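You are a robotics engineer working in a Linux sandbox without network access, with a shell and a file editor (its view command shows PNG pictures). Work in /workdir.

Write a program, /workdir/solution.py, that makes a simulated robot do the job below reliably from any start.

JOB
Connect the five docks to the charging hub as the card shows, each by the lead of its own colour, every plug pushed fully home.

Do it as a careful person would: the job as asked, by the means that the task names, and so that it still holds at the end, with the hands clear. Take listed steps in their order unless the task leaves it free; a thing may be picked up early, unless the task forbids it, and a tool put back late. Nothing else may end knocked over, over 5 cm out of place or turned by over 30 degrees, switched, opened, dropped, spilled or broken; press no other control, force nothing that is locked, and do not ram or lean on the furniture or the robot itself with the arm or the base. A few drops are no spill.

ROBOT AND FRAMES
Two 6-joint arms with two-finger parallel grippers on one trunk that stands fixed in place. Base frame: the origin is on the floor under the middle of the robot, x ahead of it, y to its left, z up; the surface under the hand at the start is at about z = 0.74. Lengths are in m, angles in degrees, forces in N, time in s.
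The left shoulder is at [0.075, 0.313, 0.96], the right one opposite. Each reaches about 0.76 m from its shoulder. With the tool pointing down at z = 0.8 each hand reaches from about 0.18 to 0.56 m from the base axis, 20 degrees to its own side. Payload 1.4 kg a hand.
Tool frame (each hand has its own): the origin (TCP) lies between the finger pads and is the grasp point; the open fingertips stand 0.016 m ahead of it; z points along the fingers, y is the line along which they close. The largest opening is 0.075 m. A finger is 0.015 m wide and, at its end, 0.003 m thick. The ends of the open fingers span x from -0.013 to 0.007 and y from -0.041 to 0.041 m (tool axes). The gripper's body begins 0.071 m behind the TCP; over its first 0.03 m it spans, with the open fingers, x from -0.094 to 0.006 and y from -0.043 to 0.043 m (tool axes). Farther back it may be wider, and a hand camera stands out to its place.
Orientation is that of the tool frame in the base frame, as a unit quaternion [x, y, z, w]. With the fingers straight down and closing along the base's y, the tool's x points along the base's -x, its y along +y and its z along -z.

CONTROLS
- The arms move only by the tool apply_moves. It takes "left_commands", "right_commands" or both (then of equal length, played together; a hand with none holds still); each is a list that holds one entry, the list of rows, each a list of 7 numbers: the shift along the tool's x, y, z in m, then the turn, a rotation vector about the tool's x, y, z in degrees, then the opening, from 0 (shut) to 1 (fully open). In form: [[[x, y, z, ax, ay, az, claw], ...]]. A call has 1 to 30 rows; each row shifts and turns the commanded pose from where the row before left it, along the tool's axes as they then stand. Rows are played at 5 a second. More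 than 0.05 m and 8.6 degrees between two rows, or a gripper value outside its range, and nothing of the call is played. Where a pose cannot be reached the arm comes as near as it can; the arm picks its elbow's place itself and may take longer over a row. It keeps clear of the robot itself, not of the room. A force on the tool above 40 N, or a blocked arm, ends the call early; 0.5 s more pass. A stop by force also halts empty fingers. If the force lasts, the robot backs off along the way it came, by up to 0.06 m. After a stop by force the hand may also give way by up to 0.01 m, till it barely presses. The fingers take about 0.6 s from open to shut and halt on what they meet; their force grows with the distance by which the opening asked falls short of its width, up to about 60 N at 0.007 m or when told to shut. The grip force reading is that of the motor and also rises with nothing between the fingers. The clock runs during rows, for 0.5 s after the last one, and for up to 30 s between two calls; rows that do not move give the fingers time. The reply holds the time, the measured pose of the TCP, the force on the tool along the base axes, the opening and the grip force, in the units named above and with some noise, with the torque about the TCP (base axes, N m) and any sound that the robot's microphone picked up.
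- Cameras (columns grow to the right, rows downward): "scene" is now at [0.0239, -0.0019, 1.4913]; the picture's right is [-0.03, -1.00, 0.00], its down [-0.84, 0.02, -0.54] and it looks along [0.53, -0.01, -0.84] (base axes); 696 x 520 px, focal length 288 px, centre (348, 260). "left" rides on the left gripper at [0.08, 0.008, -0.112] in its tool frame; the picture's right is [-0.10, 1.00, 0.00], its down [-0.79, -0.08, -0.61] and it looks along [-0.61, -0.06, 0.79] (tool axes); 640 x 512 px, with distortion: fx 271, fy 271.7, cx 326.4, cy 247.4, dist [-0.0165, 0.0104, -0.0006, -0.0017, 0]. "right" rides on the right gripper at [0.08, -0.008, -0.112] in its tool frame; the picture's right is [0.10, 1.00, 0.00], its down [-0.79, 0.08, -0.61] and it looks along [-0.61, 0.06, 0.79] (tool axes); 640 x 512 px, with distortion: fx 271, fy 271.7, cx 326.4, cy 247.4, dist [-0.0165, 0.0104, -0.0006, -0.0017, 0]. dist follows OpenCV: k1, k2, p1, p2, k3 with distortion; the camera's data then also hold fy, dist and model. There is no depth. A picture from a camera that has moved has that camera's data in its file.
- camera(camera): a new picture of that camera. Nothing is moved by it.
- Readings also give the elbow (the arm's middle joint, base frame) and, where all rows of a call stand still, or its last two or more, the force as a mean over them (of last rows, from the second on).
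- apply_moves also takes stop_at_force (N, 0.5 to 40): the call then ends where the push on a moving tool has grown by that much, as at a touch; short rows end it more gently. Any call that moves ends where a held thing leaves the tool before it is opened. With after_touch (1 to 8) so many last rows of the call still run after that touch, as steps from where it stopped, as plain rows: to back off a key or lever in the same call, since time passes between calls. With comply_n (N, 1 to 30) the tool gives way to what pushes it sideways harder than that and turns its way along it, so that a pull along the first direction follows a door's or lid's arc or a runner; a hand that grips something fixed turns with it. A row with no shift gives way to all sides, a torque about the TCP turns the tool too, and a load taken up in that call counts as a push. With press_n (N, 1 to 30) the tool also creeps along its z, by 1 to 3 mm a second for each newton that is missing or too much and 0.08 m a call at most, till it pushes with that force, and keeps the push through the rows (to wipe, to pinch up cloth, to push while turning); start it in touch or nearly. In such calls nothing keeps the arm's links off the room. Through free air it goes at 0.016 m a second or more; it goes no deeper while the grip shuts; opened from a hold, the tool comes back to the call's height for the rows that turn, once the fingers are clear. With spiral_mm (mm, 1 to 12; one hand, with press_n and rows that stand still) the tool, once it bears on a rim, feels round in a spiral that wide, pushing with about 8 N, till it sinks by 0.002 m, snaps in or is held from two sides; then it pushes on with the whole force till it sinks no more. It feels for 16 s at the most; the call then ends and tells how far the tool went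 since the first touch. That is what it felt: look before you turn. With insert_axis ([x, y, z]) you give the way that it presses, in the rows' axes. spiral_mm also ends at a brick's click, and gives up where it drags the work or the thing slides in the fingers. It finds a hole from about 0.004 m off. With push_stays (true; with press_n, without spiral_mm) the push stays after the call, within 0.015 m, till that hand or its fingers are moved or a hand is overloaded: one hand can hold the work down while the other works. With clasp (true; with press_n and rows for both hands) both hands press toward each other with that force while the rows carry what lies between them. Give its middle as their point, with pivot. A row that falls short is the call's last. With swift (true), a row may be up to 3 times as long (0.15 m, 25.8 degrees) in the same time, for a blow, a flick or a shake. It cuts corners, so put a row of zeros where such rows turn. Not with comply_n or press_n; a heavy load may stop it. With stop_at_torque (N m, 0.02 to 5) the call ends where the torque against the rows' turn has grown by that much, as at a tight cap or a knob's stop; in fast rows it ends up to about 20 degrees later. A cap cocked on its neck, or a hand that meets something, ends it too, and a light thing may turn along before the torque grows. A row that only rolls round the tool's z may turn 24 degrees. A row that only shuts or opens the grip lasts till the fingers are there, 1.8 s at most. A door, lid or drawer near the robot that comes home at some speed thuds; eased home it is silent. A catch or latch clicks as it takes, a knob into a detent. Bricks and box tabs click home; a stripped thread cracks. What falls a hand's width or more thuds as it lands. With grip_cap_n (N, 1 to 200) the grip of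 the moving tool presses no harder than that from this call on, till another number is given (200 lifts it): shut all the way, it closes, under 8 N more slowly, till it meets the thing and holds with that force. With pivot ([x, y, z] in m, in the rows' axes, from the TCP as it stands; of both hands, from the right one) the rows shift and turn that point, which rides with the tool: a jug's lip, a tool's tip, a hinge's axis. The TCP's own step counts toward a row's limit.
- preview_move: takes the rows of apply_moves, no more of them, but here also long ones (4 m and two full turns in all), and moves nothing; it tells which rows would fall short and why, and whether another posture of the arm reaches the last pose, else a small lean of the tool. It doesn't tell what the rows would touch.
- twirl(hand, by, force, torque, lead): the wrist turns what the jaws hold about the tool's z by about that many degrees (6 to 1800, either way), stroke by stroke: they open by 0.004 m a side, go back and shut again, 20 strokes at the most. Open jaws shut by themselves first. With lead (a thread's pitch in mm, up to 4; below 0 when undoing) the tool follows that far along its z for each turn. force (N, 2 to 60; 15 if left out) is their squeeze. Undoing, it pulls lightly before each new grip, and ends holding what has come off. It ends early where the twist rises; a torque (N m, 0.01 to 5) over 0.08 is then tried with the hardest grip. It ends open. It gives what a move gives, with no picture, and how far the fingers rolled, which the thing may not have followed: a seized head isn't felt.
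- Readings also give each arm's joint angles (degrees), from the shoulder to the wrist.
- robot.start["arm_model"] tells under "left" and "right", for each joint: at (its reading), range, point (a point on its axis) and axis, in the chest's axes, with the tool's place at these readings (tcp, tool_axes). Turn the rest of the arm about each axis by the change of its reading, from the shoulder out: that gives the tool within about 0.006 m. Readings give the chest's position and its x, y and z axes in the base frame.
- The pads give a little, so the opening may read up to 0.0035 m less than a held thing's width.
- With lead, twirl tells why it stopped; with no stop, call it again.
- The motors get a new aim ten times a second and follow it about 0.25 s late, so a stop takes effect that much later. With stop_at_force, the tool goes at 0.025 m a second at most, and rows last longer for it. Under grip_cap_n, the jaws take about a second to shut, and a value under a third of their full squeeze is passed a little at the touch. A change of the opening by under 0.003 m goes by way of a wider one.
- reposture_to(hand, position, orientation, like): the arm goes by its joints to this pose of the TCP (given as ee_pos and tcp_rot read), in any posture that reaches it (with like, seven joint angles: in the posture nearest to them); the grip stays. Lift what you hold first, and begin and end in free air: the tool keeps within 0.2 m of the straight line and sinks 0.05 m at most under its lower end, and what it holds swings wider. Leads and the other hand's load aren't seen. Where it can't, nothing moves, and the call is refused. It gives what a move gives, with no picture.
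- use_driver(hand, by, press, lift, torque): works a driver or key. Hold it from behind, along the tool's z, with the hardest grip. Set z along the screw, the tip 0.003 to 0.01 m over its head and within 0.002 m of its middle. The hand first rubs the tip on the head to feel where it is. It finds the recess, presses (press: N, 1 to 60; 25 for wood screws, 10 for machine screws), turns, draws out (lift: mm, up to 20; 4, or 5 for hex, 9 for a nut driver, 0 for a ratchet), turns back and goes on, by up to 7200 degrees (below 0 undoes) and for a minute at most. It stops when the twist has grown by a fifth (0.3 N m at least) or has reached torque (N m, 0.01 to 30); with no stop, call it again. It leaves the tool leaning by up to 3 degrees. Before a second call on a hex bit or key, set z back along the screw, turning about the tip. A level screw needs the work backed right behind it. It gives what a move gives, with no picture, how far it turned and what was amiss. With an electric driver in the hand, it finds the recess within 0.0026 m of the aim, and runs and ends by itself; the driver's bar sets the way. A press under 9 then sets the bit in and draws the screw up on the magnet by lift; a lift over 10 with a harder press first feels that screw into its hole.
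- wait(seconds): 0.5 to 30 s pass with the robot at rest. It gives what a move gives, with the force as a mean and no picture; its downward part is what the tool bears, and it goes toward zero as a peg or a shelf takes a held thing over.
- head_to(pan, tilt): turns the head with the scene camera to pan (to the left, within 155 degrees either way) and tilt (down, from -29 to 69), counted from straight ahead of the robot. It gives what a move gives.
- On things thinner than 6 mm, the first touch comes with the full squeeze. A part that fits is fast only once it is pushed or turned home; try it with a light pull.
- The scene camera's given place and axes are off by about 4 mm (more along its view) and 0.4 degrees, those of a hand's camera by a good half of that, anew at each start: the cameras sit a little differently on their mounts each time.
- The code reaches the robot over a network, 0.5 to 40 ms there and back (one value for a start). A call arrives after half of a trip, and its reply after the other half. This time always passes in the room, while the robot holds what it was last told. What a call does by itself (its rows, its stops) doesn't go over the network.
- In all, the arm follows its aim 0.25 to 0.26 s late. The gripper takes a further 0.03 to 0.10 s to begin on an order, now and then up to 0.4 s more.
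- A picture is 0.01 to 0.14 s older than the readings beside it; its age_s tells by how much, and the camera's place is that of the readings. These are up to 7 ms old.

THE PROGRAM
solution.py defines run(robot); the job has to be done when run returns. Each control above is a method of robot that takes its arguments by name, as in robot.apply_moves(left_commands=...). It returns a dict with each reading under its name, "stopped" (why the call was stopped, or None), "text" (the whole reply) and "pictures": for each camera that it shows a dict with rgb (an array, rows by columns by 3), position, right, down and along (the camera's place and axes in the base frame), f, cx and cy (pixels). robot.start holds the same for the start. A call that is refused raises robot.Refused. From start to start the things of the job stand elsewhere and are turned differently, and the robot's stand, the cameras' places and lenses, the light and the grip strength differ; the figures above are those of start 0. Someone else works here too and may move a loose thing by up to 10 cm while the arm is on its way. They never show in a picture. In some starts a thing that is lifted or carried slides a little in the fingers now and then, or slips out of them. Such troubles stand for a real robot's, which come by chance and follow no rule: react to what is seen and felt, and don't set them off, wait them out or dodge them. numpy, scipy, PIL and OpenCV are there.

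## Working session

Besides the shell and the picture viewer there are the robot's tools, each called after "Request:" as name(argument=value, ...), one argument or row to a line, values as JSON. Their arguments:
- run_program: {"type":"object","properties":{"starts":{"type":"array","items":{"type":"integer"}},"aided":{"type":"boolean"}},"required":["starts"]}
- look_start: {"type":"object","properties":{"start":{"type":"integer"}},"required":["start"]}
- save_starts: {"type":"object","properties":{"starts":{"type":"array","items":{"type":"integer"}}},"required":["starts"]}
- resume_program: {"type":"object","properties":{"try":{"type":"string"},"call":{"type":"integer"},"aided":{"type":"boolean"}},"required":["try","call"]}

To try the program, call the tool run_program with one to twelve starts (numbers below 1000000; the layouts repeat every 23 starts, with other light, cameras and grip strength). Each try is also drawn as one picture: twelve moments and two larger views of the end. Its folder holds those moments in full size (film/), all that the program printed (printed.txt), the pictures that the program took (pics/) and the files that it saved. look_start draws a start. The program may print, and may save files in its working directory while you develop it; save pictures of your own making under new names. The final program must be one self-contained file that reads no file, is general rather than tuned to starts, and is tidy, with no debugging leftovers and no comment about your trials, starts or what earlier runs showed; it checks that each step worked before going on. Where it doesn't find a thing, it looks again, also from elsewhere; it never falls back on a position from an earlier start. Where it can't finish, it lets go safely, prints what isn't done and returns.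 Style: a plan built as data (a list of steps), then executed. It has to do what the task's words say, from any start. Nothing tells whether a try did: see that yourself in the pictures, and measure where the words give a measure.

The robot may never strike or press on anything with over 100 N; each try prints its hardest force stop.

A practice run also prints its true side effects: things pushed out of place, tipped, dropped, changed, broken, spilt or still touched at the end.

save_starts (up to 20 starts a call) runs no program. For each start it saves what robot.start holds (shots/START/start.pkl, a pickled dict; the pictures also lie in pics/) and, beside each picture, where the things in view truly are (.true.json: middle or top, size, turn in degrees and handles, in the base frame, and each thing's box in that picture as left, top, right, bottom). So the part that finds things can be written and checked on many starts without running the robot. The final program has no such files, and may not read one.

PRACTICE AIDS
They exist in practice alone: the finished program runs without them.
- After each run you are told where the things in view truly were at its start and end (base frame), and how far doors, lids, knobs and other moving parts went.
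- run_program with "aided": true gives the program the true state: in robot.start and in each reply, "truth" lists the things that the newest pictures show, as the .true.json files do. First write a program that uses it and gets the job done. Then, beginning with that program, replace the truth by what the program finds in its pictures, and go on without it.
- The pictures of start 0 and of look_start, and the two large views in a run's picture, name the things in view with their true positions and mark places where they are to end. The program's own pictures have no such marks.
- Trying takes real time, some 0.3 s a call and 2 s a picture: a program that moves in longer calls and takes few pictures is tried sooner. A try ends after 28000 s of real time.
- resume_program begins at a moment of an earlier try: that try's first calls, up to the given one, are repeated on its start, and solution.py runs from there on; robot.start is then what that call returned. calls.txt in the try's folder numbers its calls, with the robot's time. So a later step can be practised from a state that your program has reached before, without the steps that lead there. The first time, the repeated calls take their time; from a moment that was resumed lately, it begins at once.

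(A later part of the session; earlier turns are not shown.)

Request:
run_program(
  starts=[230,231,232,233,234,235,236,237,238,239,240,241],
)

```text
start 230: the program ran to its end; ended at 572 s after 299 calls; force stops 0; side effects: none; picture: runs/027_start230/film.png
truly, at the start (base frame, m): blue charging lead middle [0.569, 0.474, 0.742]; blue hub plug middle [0.534, 0.367, 0.746], turned -176.0 degrees; blue dock plug middle [0.618, 0.374, 0.746], turned -176.0 degrees; red charging lead middle [0.706, 0.411, 0.742]; red hub plug middle [0.686, 0.301, 0.746], turned -168.0 degrees; red dock plug middle [0.768, 0.319, 0.746], turned -168.0 degrees; yellow charging lead middle [0.383, 0.367, 0.742]; yellow hub plug middle [0.337, 0.265, 0.746], turned 178.0 degrees; yellow dock plug middle [0.421, 0.261, 0.746], turned 178.0 degrees; green charging lead middle [0.426, -0.4, 0.742]; green hub plug middle [0.343, -0.323, 0.746], turned 25.0 degrees; green dock plug middle [0.419, -0.287, 0.746], turned 25.0 degrees; orange charging lead middle [0.597, -0.426, 0.742]; orange hub plug middle [0.535, -0.332, 0.746], turned 11.0 degrees; orange dock plug middle [0.618, -0.316, 0.746], turned 11.0 degrees; cordless pepper mill middle [0.559, 0.202, 0.862], turned -90.0 degrees
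truly, at the end (base frame, m): blue charging lead middle [0.37, 0.168, 0.757]; blue hub plug middle [0.47, 0.012, 0.77], turned -91.0 degrees; blue dock plug middle [0.469, 0.282, 0.77], turned -90.0 degrees; red charging lead middle [0.328, 0.089, 0.741]; red hub plug middle [0.47, 0.044, 0.77], turned -91.0 degrees; red dock plug middle [0.469, 0.202, 0.77], turned -89.0 degrees; yellow charging lead middle [0.364, 0.037, 0.749]; yellow hub plug middle [0.47, -0.052, 0.77], turned -91.0 degrees; yellow dock plug middle [0.471, 0.122, 0.77], turned -90.0 degrees; green charging lead middle [0.374, -0.145, 0.748]; green hub plug middle [0.47, -0.084, 0.769], turned -90.0 degrees; green dock plug middle [0.471, -0.242, 0.77], turned -90.0 degrees; orange charging lead middle [0.368, -0.112, 0.75]; orange hub plug middle [0.47, -0.02, 0.77], turned -90.0 degrees; orange dock plug middle [0.469, -0.162, 0.77], turned -89.0 degrees; cordless salt mill middle [0.559, 0.282, 0.862], turned -90.0 degrees
Not connected: nothing

start 231: the program ran to its end; ended at 1180 s after 542 calls; force stops 0; side effects: none; picture: runs/027_start231/film.png
truly, at the start (base frame, m): blue charging lead middle [0.413, 0.331, 0.743]; blue hub plug middle [0.363, 0.23, 0.746], turned 175.0 degrees; blue dock plug middle [0.447, 0.224, 0.746], turned 175.0 degrees; red charging lead middle [0.635, 0.433, 0.742]; red hub plug middle [0.62, 0.322, 0.746], turned -166.0 degrees; red dock plug middle [0.701, 0.344, 0.746], turned -166.0 degrees; yellow charging lead middle [0.366, 0.325, 0.742]; yellow hub plug middle [0.319, 0.222, 0.746], turned 178.0 degrees; yellow dock plug middle [0.403, 0.224, 0.746], turned 171.0 degrees; green charging lead middle [0.444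, -0.52, 0.742]; green hub plug middle [0.396, -0.418, 0.746], turned 3.0 degrees; green dock plug middle [0.48, -0.413, 0.746], turned 3.0 degrees; orange charging lead middle [0.607, -0.445, 0.742]; orange hub plug middle [0.632, -0.336, 0.746], turned -35.0 degrees; orange dock plug middle [0.7, -0.385, 0.746], turned -35.0 degrees; cordless wine opener middle [0.559, -0.292, 0.875], turned -90.0 degrees
truly, at the end (base frame, m): blue charging lead middle [0.377, 0.153, 0.754]; blue hub plug middle [0.47, -0.038, 0.77], turned -91.0 degrees; blue dock plug middle [0.469, 0.232, 0.771], turned -90.0 degrees; red charging lead middle [0.393, 0.07, 0.756]; red hub plug middle [0.47, -0.006, 0.77], turned -90.0 degrees; red dock plug middle [0.469, 0.152, 0.77], turned -89.0 degrees; yellow charging lead middle [0.403, 0.046, 0.757]; yellow hub plug middle [0.47, -0.102, 0.77], turned -91.0 degrees; yellow dock plug middle [0.468, 0.072, 0.769], turned -90.0 degrees; green charging lead middle [0.369, -0.202, 0.749]; green hub plug middle [0.47, -0.134, 0.77], turned -90.0 degrees; green dock plug middle [0.471, -0.292, 0.77], turned -90.0 degrees; orange charging lead middle [0.369, -0.178, 0.75]; orange hub plug middle [0.47, -0.07, 0.77], turned -89.0 degrees; orange dock plug middle [0.469, -0.212, 0.77], turned -90.0 degrees; cordless wine opener middle [0.559, -0.292, 0.875], turned -90.0 degrees
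connect yellow dock: it did not go into its socket
connect blue hub: no grip on it was found
connect blue hub: no grip on it was found
connect blue hub: no grip on it was found
connect blue hub: no grip on it was found
connect blue hub: no grip on it was found
connect blue hub: no grip on it was found
connect blue hub: no grip on it was found
connect blue hub: it is not seen in the fingers
Not connected: nothing

start 232: the program ran to its end; ended at 570 s after 289 calls; force stops 0; side effects: none; picture: runs/027_start232/film.png
truly, at the start (base frame, m): blue charging lead middle [0.551, 0.352, 0.742]; blue hub plug middle [0.506, 0.249, 0.746], turned 178.0 degrees; blue dock plug middle [0.59, 0.248, 0.746], turned 178.0 degrees; red charging lead middle [0.754, 0.26, 0.742]; red hub plug middle [0.704, 0.159, 0.746], turned 176.0 degrees; yellow charging lead middle [0.415, 0.387, 0.742]; yellow hub plug middle [0.385, 0.279, 0.746], turned -174.0 degrees; yellow dock plug middle [0.468, 0.289, 0.746], turned -174.0 degrees; green charging lead middle [0.461, -0.502, 0.742]; green hub plug middle [0.385, -0.419, 0.746], turned 20.0 degrees; green dock plug middle [0.464, -0.39, 0.746], turned 20.0 degrees; orange charging lead middle [0.662, -0.578, 0.742]; orange hub plug middle [0.583, -0.498, 0.746], turned 23.0 degrees; orange dock plug middle [0.661, -0.467, 0.746], turned 23.0 degrees; cordless flashlight middle [0.609, -0.262, 0.854], turned -90.0 degrees; cordless milk whisk middle [0.609, 0.022, 0.872], turned -90.0 degrees
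truly, at the end (base frame, m): blue charging lead middle [0.421, 0.047, 0.751]; blue hub plug middle [0.52, -0.088, 0.77], turned -90.0 degrees; blue dock plug middle [0.519, 0.182, 0.77], turned -90.0 degrees; red charging lead middle [0.418, 0.051, 0.751]; red hub plug middle [0.52, -0.056, 0.77], turned -91.0 degrees; red dock plug middle [0.519, 0.102, 0.77], turned -90.0 degrees; yellow charging lead middle [0.416, -0.07, 0.748]; yellow hub plug middle [0.52, -0.152, 0.77], turned -90.0 degrees; yellow dock plug middle [0.521, 0.022, 0.77], turned -90.0 degrees; green charging lead middle [0.416, -0.261, 0.748]; green hub plug middle [0.52, -0.184, 0.77], turned -90.0 degrees; green dock plug middle [0.521, -0.342, 0.77], turned -90.0 degrees; orange charging lead middle [0.418, -0.207, 0.751]; orange hub plug middle [0.519, -0.12, 0.771], turned -88.0 degrees; orange dock plug middle [0.519, -0.262, 0.77], turned -90.0 degrees; cordless wine opener middle [0.609, -0.342, 0.875], turned -90.0 degrees
Not connected: nothing

start 233: the program ran to its end; ended at 480 s after 256 calls; force stops 0; side effects: none; picture: runs/027_start233/film.png
truly, at the start (base frame, m): blue charging lead middle [0.515, 0.425, 0.742]; blue hub plug middle [0.448, 0.335, 0.746], turned 165.0 degrees; blue dock plug middle [0.53, 0.315, 0.746], turned 165.0 degrees; red charging lead middle [0.664, 0.389, 0.742]; red hub plug middle [0.593, 0.302, 0.746], turned 163.0 degrees; red dock plug middle [0.674, 0.279, 0.746], turned 163.0 degrees; yellow charging lead middle [0.346, 0.42, 0.742]; yellow hub plug middle [0.308, 0.314, 0.746], turned -178.0 degrees; yellow dock plug middle [0.392, 0.317, 0.746], turned -178.0 degrees; green charging lead middle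 [0.332, -0.489, 0.742]; green hub plug middle [0.333, -0.377, 0.746], turned -23.0 degrees; green dock plug middle [0.411, -0.409, 0.746], turned -23.0 degrees; orange charging lead middle [0.536, -0.497, 0.742]; orange hub plug middle [0.549, -0.386, 0.746], turned -29.0 degrees; orange dock plug middle [0.622, -0.427, 0.746], turned -29.0 degrees; cordless flashlight middle [0.559, -0.212, 0.854], turned -90.0 degrees
truly, at the end (base frame, m): blue charging lead middle [0.39, 0.089, 0.749]; blue hub plug middle [0.47, -0.038, 0.77], turned -91.0 degrees; blue dock plug middle [0.469, 0.232, 0.77], turned -90.0 degrees; red charging lead middle [0.366, 0.097, 0.75]; red hub plug middle [0.47, -0.005, 0.77], turned -95.0 degrees; red dock plug middle [0.469, 0.152, 0.77], turned -90.0 degrees; yellow charging lead middle [0.366, -0.02, 0.748]; yellow hub plug middle [0.47, -0.102, 0.77], turned -91.0 degrees; yellow dock plug middle [0.471, 0.072, 0.77], turned -90.0 degrees; green charging lead middle [0.371, -0.209, 0.749]; green hub plug middle [0.47, -0.134, 0.77], turned -89.0 degrees; green dock plug middle [0.471, -0.292, 0.77], turned -90.0 degrees; orange charging lead middle [0.37, -0.172, 0.75]; orange hub plug middle [0.47, -0.07, 0.77], turned -90.0 degrees; orange dock plug middle [0.469, -0.212, 0.77], turned -90.0 degrees; cordless wine opener middle [0.559, -0.292, 0.875], turned -90.0 degrees
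connect blue dock: it sits badly in the fingers
Not connected: nothing

start 234: the program ran to its end; ended at 759 s after 365 calls; force stops 0; side effects: none; picture: runs/027_start234/film.png
truly, at the start (base frame, m): blue charging lead middle [0.401, 0.316, 0.746]; blue hub plug middle [0.333, 0.194, 0.746], turned -158.0 degrees; blue dock plug middle [0.41, 0.227, 0.746], turned -158.0 degrees; red charging lead middle [0.72, 0.4, 0.742]; red hub plug middle [0.695, 0.291, 0.746], turned -171.0 degrees; red dock plug middle [0.778, 0.306, 0.746], turned -171.0 degrees; yellow charging lead middle [0.392, 0.361, 0.742]; yellow hub plug middle [0.367, 0.252, 0.746], turned -171.0 degrees; yellow dock plug middle [0.45, 0.265, 0.746], turned -171.0 degrees; green charging lead middle [0.421, -0.483, 0.742]; green hub plug middle [0.361, -0.388, 0.746], turned 10.0 degrees; green dock plug middle [0.444, -0.373, 0.746], turned 10.0 degrees; orange charging lead middle [0.579, -0.509, 0.742]; orange hub plug middle [0.549, -0.401, 0.746], turned -6.0 degrees; orange dock plug middle [0.633, -0.411, 0.746], turned -6.0 degrees; cordless flashlight middle [0.559, -0.212, 0.854], turned -90.0 degrees
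truly, at the end (base frame, m): blue charging lead middle [0.374, 0.07, 0.749]; blue hub plug middle [0.47, -0.039, 0.77], turned -88.0 degrees; blue dock plug middle [0.469, 0.231, 0.77], turned -89.0 degrees; red charging lead middle [0.366, 0.103, 0.752]; red hub plug middle [0.47, -0.006, 0.77], turned -90.0 degrees; red dock plug middle [0.469, 0.152, 0.77], turned -90.0 degrees; yellow charging lead middle [0.37, 0.002, 0.748]; yellow hub plug middle [0.47, -0.102, 0.77], turned -90.0 degrees; yellow dock plug middle [0.471, 0.072, 0.77], turned -90.0 degrees; green charging lead middle [0.368, -0.174, 0.75]; green hub plug middle [0.47, -0.134, 0.77], turned -90.0 degrees; green dock plug middle [0.471, -0.292, 0.77], turned -91.0 degrees; orange charging lead middle [0.364, -0.13, 0.75]; orange hub plug middle [0.47, -0.07, 0.77], turned -90.0 degrees; orange dock plug middle [0.469, -0.213, 0.77], turned -88.0 degrees; cordless wine opener middle [0.559, -0.292, 0.875], turned -90.0 degrees
Not connected: nothing

start 235: the program ran to its end; ended at 519 s after 265 calls; force stops 0; side effects: none; picture: runs/027_start235/film.png
truly, at the start (base frame, m): blue charging lead middle [0.515, 0.452, 0.742]; blue hub plug middle [0.449, 0.361, 0.746], turned 166.0 degrees; blue dock plug middle [0.53, 0.342, 0.746], turned 166.0 degrees; red charging lead middle [0.747, 0.365, 0.742]; yellow charging lead middle [0.382, 0.26, 0.742]; yellow hub plug middle [0.32, 0.167, 0.746], turned 168.0 degrees; yellow dock plug middle [0.402, 0.149, 0.746], turned 168.0 degrees; green charging lead middle [0.476, -0.457, 0.742]; green hub plug middle [0.386, -0.386, 0.746], turned 31.0 degrees; green dock plug middle [0.461, -0.347, 0.746],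 turned 31.0 degrees; orange charging lead middle [0.558, -0.528, 0.744]; orange hub plug middle [0.552, -0.417, 0.746], turned -10.0 degrees; orange dock plug middle [0.628, -0.449, 0.746], turned -26.0 degrees; cordless pepper mill middle [0.559, 0.152, 0.862], turned -90.0 degrees; cordless flashlight middle [0.559, -0.212, 0.854], turned -90.0 degrees; cordless salt mill middle [0.559, 0.232, 0.862], turned -90.0 degrees
truly, at the end (base frame, m): blue charging lead middle [0.374, 0.098, 0.75]; blue hub plug middle [0.47, -0.038, 0.77], turned -91.0 degrees; blue dock plug middle [0.469, 0.232, 0.77], turned -90.0 degrees; red charging lead middle [0.367, 0.117, 0.752]; red hub plug middle [0.47, -0.006, 0.77], turned -90.0 degrees; red dock plug middle [0.469, 0.152, 0.77], turned -90.0 degrees; yellow charging lead middle [0.365, -0.014, 0.748]; yellow hub plug middle [0.47, -0.102, 0.77], turned -92.0 degrees; yellow dock plug middle [0.471, 0.072, 0.77], turned -90.0 degrees; green charging lead middle [0.362, -0.221, 0.749]; green hub plug middle [0.47, -0.134, 0.77], turned -90.0 degrees; green dock plug middle [0.471, -0.292, 0.77], turned -90.0 degrees; orange charging lead middle [0.371, -0.164, 0.749]; orange hub plug middle [0.47, -0.07, 0.77], turned -90.0 degrees; orange dock plug middle [0.469, -0.212, 0.77], turned -89.0 degrees; cordless wine opener middle [0.559, -0.292, 0.875], turned -90.0 degrees
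Not connected: nothing

start 236: the program ran to its end; ended at 430 s after 224 calls; force stops 0; side effects: none; picture: runs/027_start236/film.png
truly, at the start (base frame, m): blue charging lead middle [0.478, 0.449, 0.742]; blue hub plug middle [0.441, 0.343, 0.746], turned -177.0 degrees; blue dock plug middle [0.525, 0.348, 0.746], turned -177.0 degrees; red charging lead middle [0.613, 0.453, 0.742]; red hub plug middle [0.594, 0.343, 0.746], turned -168.0 degrees; red dock plug middle [0.676, 0.362, 0.746], turned -168.0 degrees; yellow charging lead middle [0.35, 0.382, 0.742]; yellow hub plug middle [0.328, 0.272, 0.746], turned -169.0 degrees; yellow dock plug middle [0.41, 0.288, 0.746], turned -169.0 degrees; green charging lead middle [0.345, -0.403, 0.742]; green hub plug middle [0.357, -0.292, 0.746], turned -28.0 degrees; green dock plug middle [0.431, -0.331, 0.746], turned -28.0 degrees; orange charging lead middle [0.452, -0.502, 0.742]; orange hub plug middle [0.448, -0.39, 0.746], turned -20.0 degrees; orange dock plug middle [0.527, -0.419, 0.746], turned -20.0 degrees; cordless flashlight middle [0.559, -0.212, 0.854], turned -90.0 degrees
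truly, at the end (base frame, m): blue charging lead middle [0.392, 0.086, 0.749]; blue hub plug middle [0.47, -0.038, 0.77], turned -90.0 degrees; blue dock plug middle [0.469, 0.232, 0.77], turned -89.0 degrees; red charging lead middle [0.367, 0.093, 0.75]; red hub plug middle [0.47, -0.006, 0.77], turned -91.0 degrees; red dock plug middle [0.469, 0.152, 0.77], turned -90.0 degrees; yellow charging lead middle [0.366, -0.022, 0.748]; yellow hub plug middle [0.47, -0.102, 0.77], turned -90.0 degrees; yellow dock plug middle [0.471, 0.072, 0.77], turned -89.0 degrees; green charging lead middle [0.369, -0.206, 0.748]; green hub plug middle [0.47, -0.134, 0.77], turned -89.0 degrees; green dock plug middle [0.47, -0.292, 0.77], turned -90.0 degrees; orange charging lead middle [0.369, -0.157, 0.75]; orange hub plug middle [0.47, -0.07, 0.77], turned -90.0 degrees; orange dock plug middle [0.469, -0.212, 0.77], turned -90.0 degrees; cordless wine opener middle [0.559, -0.292, 0.875], turned -90.0 degrees
Not connected: nothing

start 237: the program ran to its end; ended at 439 s after 228 calls; force stops 0; side effects: none; picture: runs/027_start237/film.png
truly, at the start (base frame, m): blue charging lead middle [0.429, 0.458, 0.742]; blue hub plug middle [0.447, 0.347, 0.746], turned -149.0 degrees; blue dock plug middle [0.518, 0.391, 0.746], turned -149.0 degrees; red charging lead middle [0.616, 0.41, 0.742]; yellow charging lead middle [0.327, 0.327, 0.742]; yellow hub plug middle [0.313, 0.215, 0.746], turned -165.0 degrees; yellow dock plug middle [0.394, 0.237, 0.746], turned -165.0 degrees; green charging lead middle [0.412, -0.435, 0.743]; green hub plug middle [0.343, -0.315, 0.746], turned 24.0 degrees; green dock plug middle [0.42, -0.281,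 0.746], turned 24.0 degrees; orange charging lead middle [0.511, -0.494, 0.742]; orange hub plug middle [0.461, -0.393, 0.746], turned 4.0 degrees; orange dock plug middle [0.545, -0.388, 0.746], turned 5.0 degrees; cordless pepper mill middle [0.559, 0.152, 0.862], turned -90.0 degrees; cordless salt mill middle [0.559, 0.232, 0.862], turned -90.0 degrees; cordless milk whisk middle [0.559, 0.072, 0.872], turned -90.0 degrees
truly, at the end (base frame, m): blue charging lead middle [0.39, 0.087, 0.749]; blue hub plug middle [0.47, -0.038, 0.77], turned -91.0 degrees; blue dock plug middle [0.469, 0.232, 0.77], turned -90.0 degrees; red charging lead middle [0.364, 0.086, 0.75]; red hub plug middle [0.471, -0.006, 0.77], turned -90.0 degrees; red dock plug middle [0.469, 0.152, 0.77], turned -90.0 degrees; yellow charging lead middle [0.367, -0.022, 0.748]; yellow hub plug middle [0.47, -0.102, 0.77], turned -90.0 degrees; yellow dock plug middle [0.471, 0.072, 0.77], turned -90.0 degrees; green charging lead middle [0.32, -0.221, 0.742]; green hub plug middle [0.47, -0.134, 0.77], turned -90.0 degrees; green dock plug middle [0.471, -0.292, 0.77], turned -89.0 degrees; orange charging lead middle [0.365, -0.144, 0.75]; orange hub plug middle [0.47, -0.07, 0.77], turned -89.0 degrees; orange dock plug middle [0.469, -0.212, 0.77], turned -90.0 degrees; cordless wine opener middle [0.559, -0.292, 0.875], turned -90.0 degrees
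Not connected: nothing

start 238: the program ran to its end; ended at 596 s after 315 calls; force stops 1, the hardest at 56 N; side effects: none; picture: runs/027_start238/film.png
truly, at the start (base frame, m): blue charging lead middle [0.353, 0.318, 0.742]; blue hub plug middle [0.334, 0.207, 0.746], turned -168.0 degrees; blue dock plug middle [0.415, 0.226, 0.746], turned -168.0 degrees; red charging lead middle [0.675, 0.437, 0.742]; red hub plug middle [0.647, 0.328, 0.746], turned -172.0 degrees; red dock plug middle [0.73, 0.341, 0.746], turned -172.0 degrees; yellow charging lead middle [0.426, 0.414, 0.743]; yellow hub plug middle [0.385, 0.309, 0.746], turned -180.0 degrees; yellow dock plug middle [0.469, 0.31, 0.746], turned -179.0 degrees; green charging lead middle [0.361, -0.44, 0.742]; green hub plug middle [0.353, -0.328, 0.746], turned -18.0 degrees; green dock plug middle [0.433, -0.353, 0.746], turned -18.0 degrees; orange charging lead middle [0.684, -0.364, 0.742]; orange hub plug middle [0.673, -0.252, 0.746], turned -16.0 degrees; orange dock plug middle [0.753, -0.277, 0.746], turned -16.0 degrees; cordless flashlight middle [0.559, -0.212, 0.854], turned -90.0 degrees
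truly, at the end (base frame, m): blue charging lead middle [0.382, 0.088, 0.748]; blue hub plug middle [0.47, -0.038, 0.77], turned -90.0 degrees; blue dock plug middle [0.469, 0.232, 0.77], turned -90.0 degrees; red charging lead middle [0.369, 0.101, 0.751]; red hub plug middle [0.47, -0.006, 0.77], turned -90.0 degrees; red dock plug middle [0.469, 0.152, 0.77], turned -90.0 degrees; yellow charging lead middle [0.363, -0.011, 0.753]; yellow hub plug middle [0.47, -0.102, 0.77], turned -91.0 degrees; yellow dock plug middle [0.471, 0.072, 0.77], turned -90.0 degrees; green charging lead middle [0.371, -0.201, 0.749]; green hub plug middle [0.47, -0.134, 0.77], turned -90.0 degrees; green dock plug middle [0.471, -0.292, 0.77], turned -90.0 degrees; orange charging lead middle [0.369, -0.176, 0.751]; orange hub plug middle [0.47, -0.07, 0.77], turned -89.0 degrees; orange dock plug middle [0.469, -0.212, 0.77], turned -90.0 degrees; cordless wine opener middle [0.559, -0.292, 0.875], turned -90.0 degrees
connect yellow hub: the fingers missed it
connect yellow hub: the left arm stopped short: stopped in row 12 (left hand): the held thing left the tool; the commanded pose is now the measured one
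Not connected: nothing

start 239: the program ran to its end; ended at 458 s after 248 calls; force stops 0; side effects: none; picture: runs/027_start239/film.png
truly, at the start (base frame, m): blue charging lead middle [0.494, 0.364, 0.742]; blue hub plug middle [0.447, 0.262, 0.746], turned 178.0 degrees; blue dock plug middle [0.531, 0.259, 0.746], turned 178.0 degrees; red charging lead middle [0.621, 0.401, 0.742]; red hub plug middle [0.613, 0.289, 0.746], turned -162.0 degrees; red dock plug middle [0.692, 0.316, 0.746], turned -162.0 degrees; yellow charging lead middle [0.379, 0.326, 0.742]; yellow hub plug middle [0.317, 0.233, 0.746], turned 168.0 degrees; yellow dock plug middle [0.399, 0.215, 0.746], turned 168.0 degrees; green charging lead middle [0.305, -0.433, 0.742]; green hub plug middle [0.337, -0.325, 0.746], turned -38.0 degrees; green dock plug middle [0.403, -0.377, 0.746], turned -38.0 degrees; orange charging lead middle [0.599, -0.55, 0.742]; orange hub plug middle [0.568, -0.442, 0.746], turned -6.0 degrees; orange dock plug middle [0.651, -0.451, 0.746], turned -6.0 degrees; cordless milk whisk middle [0.559, 0.022, 0.872], turned -90.0 degrees
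truly, at the end (base frame, m): blue charging lead middle [0.375, 0.047, 0.751]; blue hub plug middle [0.47, -0.088, 0.77], turned -91.0 degrees; blue dock plug middle [0.469, 0.182, 0.77], turned -90.0 degrees; red charging lead middle [0.366, 0.042, 0.75]; red hub plug middle [0.47, -0.056, 0.77], turned -92.0 degrees; red dock plug middle [0.469, 0.102, 0.77], turned -90.0 degrees; yellow charging lead middle [0.366, -0.068, 0.748]; yellow hub plug middle [0.47, -0.152, 0.77], turned -92.0 degrees; yellow dock plug middle [0.471, 0.022, 0.77], turned -90.0 degrees; green charging lead middle [0.374, -0.242, 0.748]; green hub plug middle [0.47, -0.184, 0.769], turned -90.0 degrees; green dock plug middle [0.471, -0.342, 0.77], turned -90.0 degrees; orange charging lead middle [0.37, -0.213, 0.751]; orange hub plug middle [0.47, -0.12, 0.77], turned -89.0 degrees; orange dock plug middle [0.469, -0.262, 0.77], turned -90.0 degrees; cordless wine opener middle [0.559, -0.342, 0.875], turned -90.0 degrees
Not connected: nothing

start 240: the program ran to its end; ended at 538 s after 291 calls; force stops 0; side effects: none; picture: runs/027_start240/film.png
truly, at the start (base frame, m): blue charging lead middle [0.434, 0.321, 0.744]; blue hub plug middle [0.363, 0.21, 0.746], turned -174.0 degrees; blue dock plug middle [0.446, 0.22, 0.746], turned -174.0 degrees; red charging lead middle [0.699, 0.454, 0.742]; red hub plug middle [0.642, 0.357, 0.746], turned 172.0 degrees; red dock plug middle [0.726, 0.346, 0.746], turned 172.0 degrees; yellow charging lead middle [0.38, 0.403, 0.742]; yellow hub plug middle [0.357, 0.293, 0.746], turned -170.0 degrees; yellow dock plug middle [0.44, 0.308, 0.746], turned -170.0 degrees; green charging lead middle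 [0.483, -0.504, 0.742]; green hub plug middle [0.39, -0.441, 0.746], turned 34.0 degrees; green dock plug middle [0.46, -0.394, 0.746], turned 34.0 degrees; orange charging lead middle [0.601, -0.487, 0.742]; orange hub plug middle [0.522, -0.408, 0.746], turned 23.0 degrees; orange dock plug middle [0.599, -0.376, 0.746], turned 23.0 degrees; cordless wine opener middle [0.559, -0.292, 0.875], turned -90.0 degrees
truly, at the end (base frame, m): blue charging lead middle [0.376, 0.129, 0.749]; blue hub plug middle [0.47, -0.038, 0.77], turned -90.0 degrees; blue dock plug middle [0.469, 0.232, 0.77], turned -89.0 degrees; red charging lead middle [0.368, 0.11, 0.75]; red hub plug middle [0.47, -0.006, 0.77], turned -90.0 degrees; red dock plug middle [0.469, 0.152, 0.77], turned -90.0 degrees; yellow charging lead middle [0.381, -0.013, 0.754]; yellow hub plug middle [0.47, -0.102, 0.77], turned -91.0 degrees; yellow dock plug middle [0.471, 0.072, 0.77], turned -90.0 degrees; green charging lead middle [0.371, -0.209, 0.749]; green hub plug middle [0.47, -0.134, 0.77], turned -90.0 degrees; green dock plug middle [0.471, -0.292, 0.77], turned -90.0 degrees; orange charging lead middle [0.371, -0.174, 0.75]; orange hub plug middle [0.47, -0.07, 0.77], turned -90.0 degrees; orange dock plug middle [0.469, -0.212, 0.77], turned -88.0 degrees; cordless wine opener middle [0.559, -0.292, 0.875], turned -90.0 degrees
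Not connected: nothing

start 241: the program ran to its end; ended at 471 s after 246 calls; force stops 0; side effects: none; picture: runs/027_start241/film.png
truly, at the start (base frame, m): blue charging lead middle [0.408, 0.335, 0.742]; blue hub plug middle [0.371, 0.229, 0.746], turned -178.0 degrees; blue dock plug middle [0.455, 0.234, 0.746], turned -178.0 degrees; red charging lead middle [0.634, 0.368, 0.742]; red dock plug middle [0.677, 0.266, 0.746], turned -179.0 degrees; yellow charging lead middle [0.332, 0.317, 0.734]; yellow hub plug middle [0.325, 0.189, 0.746], turned 178.0 degrees; yellow dock plug middle [0.409, 0.186, 0.746], turned 178.0 degrees; green charging lead middle [0.436, -0.395, 0.742]; green hub plug middle [0.341, -0.335, 0.746], turned 36.0 degrees; green dock plug middle [0.409, -0.285, 0.746], turned 36.0 degrees; orange charging lead middle [0.558, -0.578, 0.742]; orange hub plug middle [0.511, -0.476, 0.746], turned 3.0 degrees; orange dock plug middle [0.595, -0.473, 0.746], turned 3.0 degrees; cordless pepper mill middle [0.559, 0.102, 0.862], turned -90.0 degrees; cordless salt mill middle [0.559, 0.182, 0.862], turned -90.0 degrees
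truly, at the end (base frame, m): blue charging lead middle [0.372, 0.032, 0.75]; blue hub plug middle [0.47, -0.088, 0.77], turned -91.0 degrees; blue dock plug middle [0.469, 0.182, 0.77], turned -90.0 degrees; red charging lead middle [0.371, 0.067, 0.751]; red hub plug middle [0.47, -0.056, 0.77], turned -92.0 degrees; red dock plug middle [0.469, 0.102, 0.77], turned -90.0 degrees; yellow charging lead middle [0.34, -0.125, 0.75]; yellow hub plug middle [0.47, -0.152, 0.77], turned -89.0 degrees; yellow dock plug middle [0.471, 0.022, 0.77], turned -90.0 degrees; green charging lead middle [0.373, -0.257, 0.75]; green hub plug middle [0.47, -0.184, 0.77], turned -90.0 degrees; green dock plug middle [0.47, -0.342, 0.77], turned -90.0 degrees; orange charging lead middle [0.37, -0.221, 0.752]; orange hub plug middle [0.47, -0.121, 0.77], turned -88.0 degrees; orange dock plug middle [0.469, -0.262, 0.77], turned -90.0 degrees; cordless wine opener middle [0.559, -0.342, 0.875], turned -90.0 degrees
Not connected: nothing
```

```bash
cd /workdir && cat src/e_job.py
```

```text
# ---------------------------------------------------------------- the job

# From where each hand looks over the table: its place and tilt, and the middle of what it sees well.
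LOOKOUTS = [("left", (-0.11, 0.37, 0.17), 0, (-0.1, 0.37)), ("left", (0.04, 0.47, 0.16), 22, (0.13, 0.42)),
            ("left", (-0.11, 0.14, 0.17), 0, (-0.1, 0.14)), ("right", (-0.11, -0.3, 0.17), 0, (-0.1, -0.3)),
            ("right", (0.04, -0.4, 0.16), 22, (0.13, -0.35)), ("right", (-0.11, -0.07, 0.17), 0, (-0.1, -0.07))]
# Sideways and upward offsets for successive tries at a socket.
NUDGES = np.array([(0, 0.0012), (0, 0.002), (0, 0), (0.0012, 0.0012), (-0.0012, 0.0012)])
# The course of a push: the depth that the tongue's tip is aimed at, and the share of the force.
PUSH = np.array([(0.001, 0), (0.004, 0), (0.007, 0), (0.01, 0), (0.01, 0.08), (0.01, 0.2), (0.01, 0.4), (0.01, 0.7),
                 (0.01, 1), (0.01, 1), (0.01, 1), (0.009, 0.6), (0.008, 0.25), (0.006, 0)])
LAST_PRESS = np.array([0.2, 0.5, 0.8, 1, 1, 1, 0.6, 0.25, 0.1])
# How a plug may have moved in the fingers: the first guess along it and upward, the doubt of those two
# and of its pitch, and by how much that guess has to fit better than the others.
SLIDES = [(0, 0, 0.003, 0.0007, 0.04, 0), (-0.005, 0, 0.003, 0.0007, 0.04, 0.02), (0.005, 0, 0.003, 0.0007, 0.04, 0.02),
          (0, 0, 0.003, 0.003, 0.12, 0.12), (0, -0.004, 0.003, 0.003, 0.12, 0.12)]
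# The course of a hoist: x, how far inward of the side lane, the height and the hand's tilt.
HOIST = [(-0.15, 0.2, 0.2, 35), (-0.22, 0.2, 0.45, 80), (-0.22, 0.2, 0.68, 110), (-0.06, 0, 0.68, 110),
         (-0.04, 0, 0.5, 80), (-0.09, 0.3, 0.08, 25)]


class Job:
    def __init__(self, robot):
        self.rig = Rig(robot)
        self.table = self.ports = None
        self.planners = {}
        self.inspected = 0

    def carry_out(self, plan):
        """Run the steps in their order, each up to its number of tries. True if all of them worked."""
        return all([self.attempt(*step) for step in plan])

    def attempt(self, tries, action, *arguments):
        for _ in range(tries):
            try:
                if action(*arguments) is not False:
                    return True
            except (Setback, ValueError, cv2.error) as setback:
                print(f"{action.__name__} {' '.join(map(str, arguments))}: {setback}")
                with suppress(Setback):
                    self.let_go()
        return False

    def socket(self, colour, kind):
        return Pose([0, PORT_Y[self.ports[colour]] if kind == "hub" else DOCK_Y[colour], SOCKET_Z])

    def planner(self, colour, kind):
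        return self.planners.setdefault((colour, kind), Planner(self.rig, colour, kind, self.socket(colour, kind)))

    def missing(self):
        return [(colour, kind) for colour in COLOURS for kind in PLUG_SIZE
                if not self.table or (colour, kind) not in self.table.seated]

    def use(self, arm):
        """Clear the other arm away."""
        if self.rig.active not in (None, arm):
            self.rig.active.park()
        self.rig.active = arm
        arm.regain_aim()
        return arm

    def park(self, side):
        self.rig.arms[side].park()
        if self.rig.active is self.rig.arms[side]:
            self.rig.active = None

    # Getting to know the scene

    def find_scene(self):
        for pan, tilt in ((0, 58), (-10, 50), (10, 64), (0, 45)):
            self.rig.call("head_to", pan=pan, tilt=tilt)
            view = View(self.rig.call("camera", camera="scene")["pictures"]["scene"])
            station = find_station(view)
            if station:
                view.camera = station.inv() * view.camera
                card = Card(view)
                if card.match > 0.45:
                    card.read(view)
                    self.rig.calibration = Calibration(station)
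                    self.rig.table = self.table = Table(card)
                    return
        raise Setback("the charging station and its card were not found")

    def calibrate(self, side):
        arm, mount = self.use(self.rig.arms[side]), None
        for y in (0.06, 0.12, 0.0, 0.18):
            arm.travel(Pose([-0.12, 0.02 + arm.sign * y, 0.05], hand_axes(0, np.radians(20))), opening=WIDE_OPEN)
            if not mount:
                mount = fit_fingertips(View(self.rig.call("camera", camera=side)["pictures"][side]), arm.mount)
                arm.mount = mount or arm.mount
            if arm.look().fixed and mount:
                return
        raise Setback("the hand's camera could not be calibrated")

    def look_over(self, number):
        side, place, tilt, _ = LOOKOUTS[number]
        arm = self.use(self.rig.arms[side])
        arm.travel(Pose(place, hand_axes(0, np.radians(tilt))), opening=0)
        self.table.take_in(arm.look(), {colour for colour, _ in self.missing()})
        LOG("seen", number, self.table.show())

    def read_card(self):
        """Read the card from near by as well, past the appliances, until all its rows are clear."""
        card = self.table.card
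        for side, y in (("left", 0.1), ("left", 0.2), ("right", 0.0), ("right", -0.35)):
            arm = self.use(self.rig.arms[side])
            heading = np.arctan2(card.place[1] - 0.08 - y, card.place[0] + 0.1)
            arm.travel(Pose([-0.04, y, 0.27], hand_axes(heading, np.radians(60))), opening=0)
            card.read(arm.look())
            LOG("card", card.ports(), card.digits.max(1).round(2), np.diff(np.sort(card.digits))[:, -1].round(2))
            if card.ports():
                break
        self.ports = card.ports(doubtful=1)
        if not self.ports:
            raise Setback("the card could not be read")

    def rank(self, colour):
        """Leads on the left come first, and on each side those that no other lead lies in the way of."""
        places = [plug.pose.p for plug in self.table.plugs[colour]] or [np.array([1, DOCK_Y[colour]])]
        return places[0][1] < 0, min(place[0] + 0.5 * abs(place[1]) for place in places)

    # Getting hold of a plug

    def connect(self, colour, kind):
        """Take the plug and bring it to its socket, or at least nearer. True once it is seated."""
        self.check_sounds()
        if (colour, kind) not in self.table.seated:
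            planner = self.planner(colour, kind)
            hold = self.approach(planner)
            LOG("HOLD", colour, kind, hold.purpose, *((hold.arm.side, "cost %.1f" % hold.cost, hold.pose.p, "tilt %.0f" % np.degrees(np.arccos(-hold.pose.R[2, 2])), "heading %.0f" % np.degrees(np.arctan2(-hold.pose.R[0, 1], hold.pose.R[1, 1])), hold.end and hold.end.p) if hold.arm else ("-", "cost", "0")))
            actions = {"insert": self.insert, "shift": self.shift, "rake": self.rake, "hoist": self.hoist}
            actions[hold.purpose](hold, planner)
        return (colour, kind) in self.table.seated

    def search(self, planner):
        """Look from one place after another, beginning near where the plug is thought to be, until there is a hold."""
        plug, side = self.table.plug(planner.colour, planner.kind), self.rig.active and self.rig.active.side
        near = (plug.pose.p if plug else self.table.last_seen[planner.colour, planner.kind])[:2]
        for number in np.argsort([np.linalg.norm(out[3] - near) + 0.1 * (out[0] != side) for out in LOOKOUTS]):
            self.look_over(number)
            hold = planner.choose() if self.table.plug(planner.colour, planner.kind) else NO_HOLD
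            if hold.purpose:
                return hold
        return planner.choose()

    def approach(self, planner):
        """Hover over the best grip, looking and choosing anew until the choice stands."""
        colour, kind = planner.colour, planner.kind
        hold, searched = planner.choose() if self.table.plug(colour, kind) else NO_HOLD, False
        for turn in range(6):
            if not (hold.purpose or searched):
                hold, searched = self.search(planner), True
            if not hold.purpose:
                break
            if not hold.arm:
                return hold
            arm, hover, plug = self.use(hold.arm), hold.pose.shifted(HOVER), self.table.plug(colour, kind)
            planner.tried.append(hold.pose)
            arm.travel(hover, opening=hold.opening, lift=0.07)
            planner.tried.pop()
            self.table.take_in(arm.look(), [colour])
            LOG("hover", hold.purpose, self.table.show(colour), (arm.pose().p - hover.p) * 1000)
            if plug and not self.table.plug(colour, kind):
                self.table.last_seen[colour, kind] = plug.pose.p
                hold, searched = NO_HOLD, False
                continue
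            hold = planner.choose(0.3 + 0.6 * turn)
            if hold.arm is arm and np.linalg.norm(hover.twist_to(hold.pose.shifted(HOVER)) * Chain.SCALE) < 0.035:
                planner.tried.append(hold.pose)
                return hold
        raise Setback("no grip on it was found")

    def pick_up(self, hold, planner):
        """Close the fingers on the plug and lift it off the table."""
        arm, plug = hold.arm, self.table.plug(planner.colour, planner.kind)
        arm.touch_down(hold.pose, hold.opening)
        arm.close()
        tool = arm.pose()
        height = tool(REAR_CORNER)[2]
        LOG("took", "gap %.1f" % (arm.gap * 1000), (tool.p - hold.pose.p) * 1000, "height %.1f" % (height * 1000), "plug z %.1f" % (plug.pose.p[2] * 1000))
        self.table.forget(plug.colour)
        if arm.gap < 0.008:
            raise Setback("the fingers missed it")
        side = tool.R[:, 1] * np.sign(tool.R[:, 1] @ np.cross(UP, plug.pose.R[:, 0]))
        ahead = unit(np.cross(side, UP))
        place = np.r_[plug.pose.p[:2], plug.size[2] / 2 + (height if height < 0.0025 else 0)]
        arm.held = plug.placed(tool.inv() * Pose(place, np.c_[ahead, side, np.cross(ahead, side)]))
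        arm.held.pose.p[1] = 0
        arm.go(hold.pose.shifted(0.02 * UP))

    def check_hold(self, arm):
        """Look where the plug sits in the fingers. False if the picture does not tell."""
        plug = arm.held
        if not plug.fills(arm.gap):
            raise Setback(f"the fingers are {arm.gap * 1000:.1f} mm apart, which is not its width")
        view = arm.look()
        guess, ignore, fits = view.tool * plug.pose, dock_mask(view, plug.colour), []
        for along, up, doubt_along, doubt_up, doubt_pitch, handicap in SLIDES:
            modes = np.diag([doubt_along, 0.0006, doubt_up, 0.015, doubt_pitch, 0.015]) @ np.kron(np.eye(2), guess.R.T)
            slid = plug.placed(guess * Pose([along, 0, up]))
            fits.append(slid.refined(view, modes.T @ modes, (6, 3, 2), ignore, 0.0004))
            fits[-1].fit -= handicap
        seen = max(fits, key=lambda fitted: fitted.fit)
        front, rear = seen.pose.local(view.tool(np.array([FRONT_CORNER, REAR_CORNER])))
        LOG("held", fits.index(seen), "fit %.2f" % seen.fit, (guess.local(seen.pose.p) * 1000).round(1), np.degrees(rotvec(guess.R.T @ seen.pose.R)).round(1), "front %.1f" % (front[0] * 1000), "rear z %.1f" % (rear[2] * 1000), "| free %.2f" % (fits[3].fit + 0.12), (guess.local(fits[3].pose.p) * 1000).round(1))
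        if seen.fit < 0.3:
            return False
        plug.pose = view.tool.inv() * seen.pose
        if not (-0.004 < front[0] < 0.0125 and rear[2] < 0.003):
            raise Setback("it sits badly in the fingers")
        return True

    # Plugging in

    def at_socket(self, plug, depth, sideways=0.0, up=0.0):
        """The pose of the hand that holds the plug with the tongue's tip that deep in its socket."""
        offset = [depth - plug.tongue - plug.size[0] / 2, sideways, up]
        return self.socket(plug.colour, plug.kind).shifted(offset) * plug.pose.inv()

    def insert(self, hold, planner):
        crossed = self.table.crossed(planner.colour) and not planner.anchor()
        self.pick_up(hold, planner)
        arm, plug = hold.arm, hold.arm.held
        for _, kind in [key for key in self.missing() if key[0] == plug.colour]:
            if Plug(plug.colour, kind, plug.pose).fills(arm.gap):
                plug.kind = kind
        if not self.check_hold(arm):
            raise Setback("it is not seen in the fingers")
        # The plug leads the way, so that its cable trails straight behind it, and turns only near the socket.
        port = self.socket(plug.colour, plug.kind).p[1]
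        across = hold.pose.p[1] - port
        via = Pose([-0.085, port + 0.1 * np.sign(across), 0.047], about(2, -0.87 * np.sign(across))) * plug.pose.inv()
        # A cable that lies across another lead is lifted off it first, or it would drag that one along.
        above = hold.pose.shifted(0.17 * UP)
        vias = [pose for pose, wanted in ((above, crossed), (via, abs(across) > 0.15))
                if wanted and arm.ease(pose[None], arm.gap)[0] > 0]
        LOG("vias", crossed, len(vias))
        # There it waits where the camera does not see it against its own colour.
        waiting = (-0.035, 0, 0.018) if plug.kind == "hub" else (-0.05, -0.05 * np.sign(port), 0.02)
        self.table.last_seen[plug.colour, plug.kind] = (hold.pose.p + [-0.1, port, 0]) / 2
        arm.travel(*vias, self.at_socket(plug, *waiting), step=0.025, lift=0.06)
        # An arm that reaches across drifts sideways as it pushes; the aim allows for that.
        drift = np.array([-0.003 * np.sin(arm.q[0]) ** 3, 0])
        for offset in NUDGES:
            nudge, seen = offset - drift, self.check_hold(arm)
            self.line_up(arm, nudge)
            if self.push(arm, nudge):
                return self.leave(arm)
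            drift = 0.6 * drift + 0.25 * np.clip((arm.pose().p - self.at_socket(plug, 0, *nudge).p)[1:], -0.004, 0.004)
            arm.go(self.at_socket(plug, -0.012, *nudge), self.at_socket(plug, *waiting))
            if not seen:
                break
        raise Setback("it did not go into its socket")

    def line_up(self, arm, nudge):
        """Bring the tongue right before its socket."""
        arm.go(self.at_socket(arm.held, -0.016, *nudge))
        arm.look()
        arm.close_in(self.at_socket(arm.held, -0.006, *nudge), np.array([-0.01, 0, 0]), 0.0012)

    def push(self, arm, nudge=(0, 0)):
        """Put the tongue in and push, harder each time as long as it stays there. True if the plug snaps home."""
        plug, snaps = arm.held, self.rig.snaps
        mouth = self.at_socket(plug, 0, *nudge)
        for force in (15, 19, 22):
            depths = np.maximum(PUSH[:, 0], (arm.pose().p - mouth.p)[0])
            arm.press(mouth.shifted(vectors(depths, 0, 0)), force * PUSH[:, 1])
            tip = arm.pose().p - mouth.p
            LOG("   push", force, (tip * 1000).round(1), (np.array(nudge) * 1000).round(1), "tongue %.1f" % (plug.tongue * 1000))
            if self.rig.snaps > snaps:
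                # The catch takes a little before the end of the way, so the plug gets one more press.
                arm.press(arm.pose().shifted(vectors(np.full(len(LAST_PRESS), 0.002), 0, 0)), force * LAST_PRESS)
                LOG("   home", ((arm.pose().p - mouth.p - tip) * 1000).round(1), arm.reading("contact_force"))
                return True
            if tip[0] < max(plug.tongue - 0.0085, -0.001) or np.linalg.norm(tip[1:]) > 0.005:
                break
        return False

    def leave(self, arm):
        """Let go of a seated plug."""
        plug = arm.held
        home = self.socket(plug.colour, plug.kind).shifted([-plug.size[0] / 2, 0, 0])
        self.table.seated[plug.colour, plug.kind] = plug.placed(home)
        LOG("SEATED", plug.colour, plug.kind)
        arm.open(plug.size[1] + 0.008)
        arm.go(arm.pose().shifted([-0.006, 0, 0.025]), step=0.01)

    # Moving a plug that cannot be taken straight to its socket

    def shift(self, hold, planner):
        self.pick_up(hold, planner)
        self.lay_down(hold.arm, hold.end, hold.opening)

    def lay_down(self, arm, end, opening):
        plug = arm.held
        self.table.last_seen[plug.colour, plug.kind] = (arm.pose().p + end.p) / 2
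        arm.travel(end.shifted(HOVER), step=0.025, lift=0.06)
        arm.go(end, free=False)
        lying = arm.pose() * plug.pose
        self.planner(plug.colour, plug.kind).rolled += lying.R[2, 1]
        self.table.plugs[plug.colour] = [plug.placed(Pose([*lying.p[:2], plug.size[2] / 2], about(2, lying.yaw)))]
        self.release(arm, opening)

    def rake(self, hold, planner):
        arm = hold.arm
        arm.touch_down(hold.pose, 0)
        self.table.forget(planner.colour)
        self.table.last_seen[planner.colour, planner.kind] = (hold.pose.p + 3 * hold.end.p) / 4
        arm.slide(hold.end)
        LOG("raked", (arm.pose().p - hold.end.p) * 1000, arm.reading("contact_force"))
        arm.go(arm.pose().shifted(HOVER), free=False)

    def hoist(self, _, planner):
        """Lift the lead by its other plug until the one that hangs over the edge comes up, and lay it out."""
        other = planner.other_end()
        if planner.anchor():
            arm = self.take_seated(other)
            self.unseat(other.colour, other.kind)
            arm.go(arm.pose().shifted([-0.03, 0, 0]), step=0.005, free=False)
        else:
            planner = self.planner(other.colour, other.kind)
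            hold = self.approach(planner)
            if hold.purpose not in ("insert", "shift"):
                raise Setback("it hangs over the edge, and its other plug cannot be taken")
            arm = hold.arm
            self.pick_up(hold, planner)
        self.table.forget(other.colour)
        lane = SIDE_LANE[arm.side]
        self.table.last_seen.update({(other.colour, kind): np.array([-0.1, lane, 0]) for kind in PLUG_SIZE})
        arm.travel(*[Pose([x, lane - inward * arm.sign, z], hand_axes(-2 * inward * arm.sign, np.radians(tilt)))
                     for x, inward, z, tilt in HOIST], step=0.02, lift=0.06)
        self.let_go()

    @staticmethod
    def release(arm, opening):
        arm.open(opening)
        arm.go(arm.pose().shifted(HOVER), free=False)

    def put_aside(self, arm):
        """Lay the held plug where it can be taken anew."""
        plug, lying = arm.held, arm.pose() * arm.held.pose
        planner = self.planner(plug.colour, plug.kind)
        on_side = abs(arm.gap + 0.0005 - plug.size[2]) < 0.0008
        below = Pose([*lying.p[:2], plug.size[1 if on_side else 2] / 2], about(2, lying.yaw))
        spots = planner.resting_places(plug.placed(below))
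        _, end = planner.laying(arm, plug.pose.inv(), arm.gap + 0.012, on_side, *spots)
        LOG("aside", on_side, end and end.p)
        if end:
            if lying.p[0] > -0.04 and -0.27 < lying.p[1] < 0.35:
                arm.go(arm.pose().shifted([-0.02, 0, 0]), free=False)
            self.lay_down(arm, end, arm.gap + 0.012)

    def let_go(self):
        """Lay down whatever the hand holds, clear of the station, and lift the hand."""
        arm = self.rig.active
        if arm is None:
            return
        if arm.held and arm.gap > 0.008:
            with suppress(Setback):
                self.put_aside(arm)
        tool = arm.pose()
        if arm.held:
            self.table.last_seen[arm.held.colour, arm.held.kind] = tool.p
        if arm.held and arm.gap > 0.008 and tool.p[2] > 0.028:
            back = min(-0.1 - tool.p[0], 0) if -0.27 < tool.p[1] < 0.35 else 0
            lowest = min(tool(REAR_CORNER)[2], tool(arm.held.corners())[:, 2].min())
            arm.go(tool.shifted([back, 0, 0]), tool.shifted([back, 0, 0.002 - lowest]), free=False)
        if arm.held or arm.pose().p[2] < 0.045:
            self.release(arm, max(arm.opening, arm.gap + 0.01))
        arm.regain_aim()

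    # Making sure

    def best_arm(self, socket):
        """The arm and the tilt that suit a socket best."""
        _, side, tilt = min((cost + 0.5 * (arm is not self.rig.active), side, tilt)
                            for side, arm in self.rig.arms.items()
                            for cost, tilt in zip(socket_cost(arm, socket) + tilt_cost(TILTS), TILTS))
        return self.use(self.rig.arms[side]), tilt

    def some_came_out(self):
        return self.rig.snaps - self.rig.pops < len(self.table.seated)

    def check_sounds(self):
        if self.some_came_out():
            self.inspect()

    def inspect(self):
        """Look for empty sockets; if that does not explain what was heard, try one plug after another."""
        if self.inspected == self.rig.snaps + self.rig.pops:
            return
        for y in sorted((-0.182, 0, 0.222), key=lambda y: y * (-self.rig.active.sign if self.rig.active else 1)):
            arm, _ = self.best_arm(Pose([0, y, SOCKET_Z]))
            arm.travel(Pose([-0.04, y, 0.1], hand_axes(0, np.radians(20))), opening=0)
            view = arm.look()
            for place in station_marks(view, view.camera, 2)[:, :3]:
                for key in list(self.table.seated):
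                    if np.allclose(place, self.socket(*key).p):
                        LOG("EMPTY", key)
                        self.unseat(*key)
        for plug in reversed(list(self.table.seated.values())):
            if self.some_came_out():
                arm = self.take_seated(plug)
                self.push(arm)
                self.leave(arm)
        self.rig.pops = self.rig.snaps - len(self.table.seated)
        self.inspected = self.rig.snaps + self.rig.pops

    def unseat(self, colour, kind):
        self.table.last_seen[colour, kind] = self.table.seated.pop((colour, kind)).pose.p - [0.06, 0, 0]

    def take_seated(self, plug):
        """Close the fingers on a plug in its socket; returns the arm."""
        arm, tilt = self.best_arm(self.socket(plug.colour, plug.kind))
        pose = grip_pose(plug.pose.p, 0.0, tilt, 0.0, SOCKET_Z - 0.005)
        arm.travel(pose.shifted(HOVER), opening=plug.size[1] + 0.008)
        arm.look()
        arm.go(pose.shifted(0.018 * UP), pose, free=False)
        arm.close()
        LOG("PRESS", plug.colour, plug.kind, "gap %.1f" % (arm.gap * 1000))
        if not plug.fills(arm.gap):
            self.unseat(plug.colour, plug.kind)
            raise Setback(f"the {plug.colour} {plug.kind} plug is not in its socket")
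        arm.held = plug.placed(arm.pose().inv() * plug.pose)
        return arm


def run(robot):
    job = Job(robot)
    # A step is the number of tries it gets, an action and its arguments.
    finding = [(1, job.park, "left"), (1, job.park, "right"), (2, job.find_scene)]
    survey = [(2, job.calibrate, "right"), (2, job.look_over, 4), (2, job.look_over, 3),
              (2, job.calibrate, "left"), (2, job.look_over, 1), (2, job.look_over, 0), (2, job.read_card)]
    ending = [(3, job.park, "left"), (3, job.park, "right")]
    if job.carry_out(finding) and job.carry_out(survey):
        wiring = [(7, job.connect, colour, kind)
                  for colour in sorted(COLOURS, key=job.rank) for kind in ("hub", "dock")]
        job.carry_out((wiring + [(2, job.inspect)]) * 3)
    job.carry_out(ending)
    print("Not connected:", ", ".join(f"the {colour} {kind} plug" for colour, kind in job.missing()) or "nothing")
```

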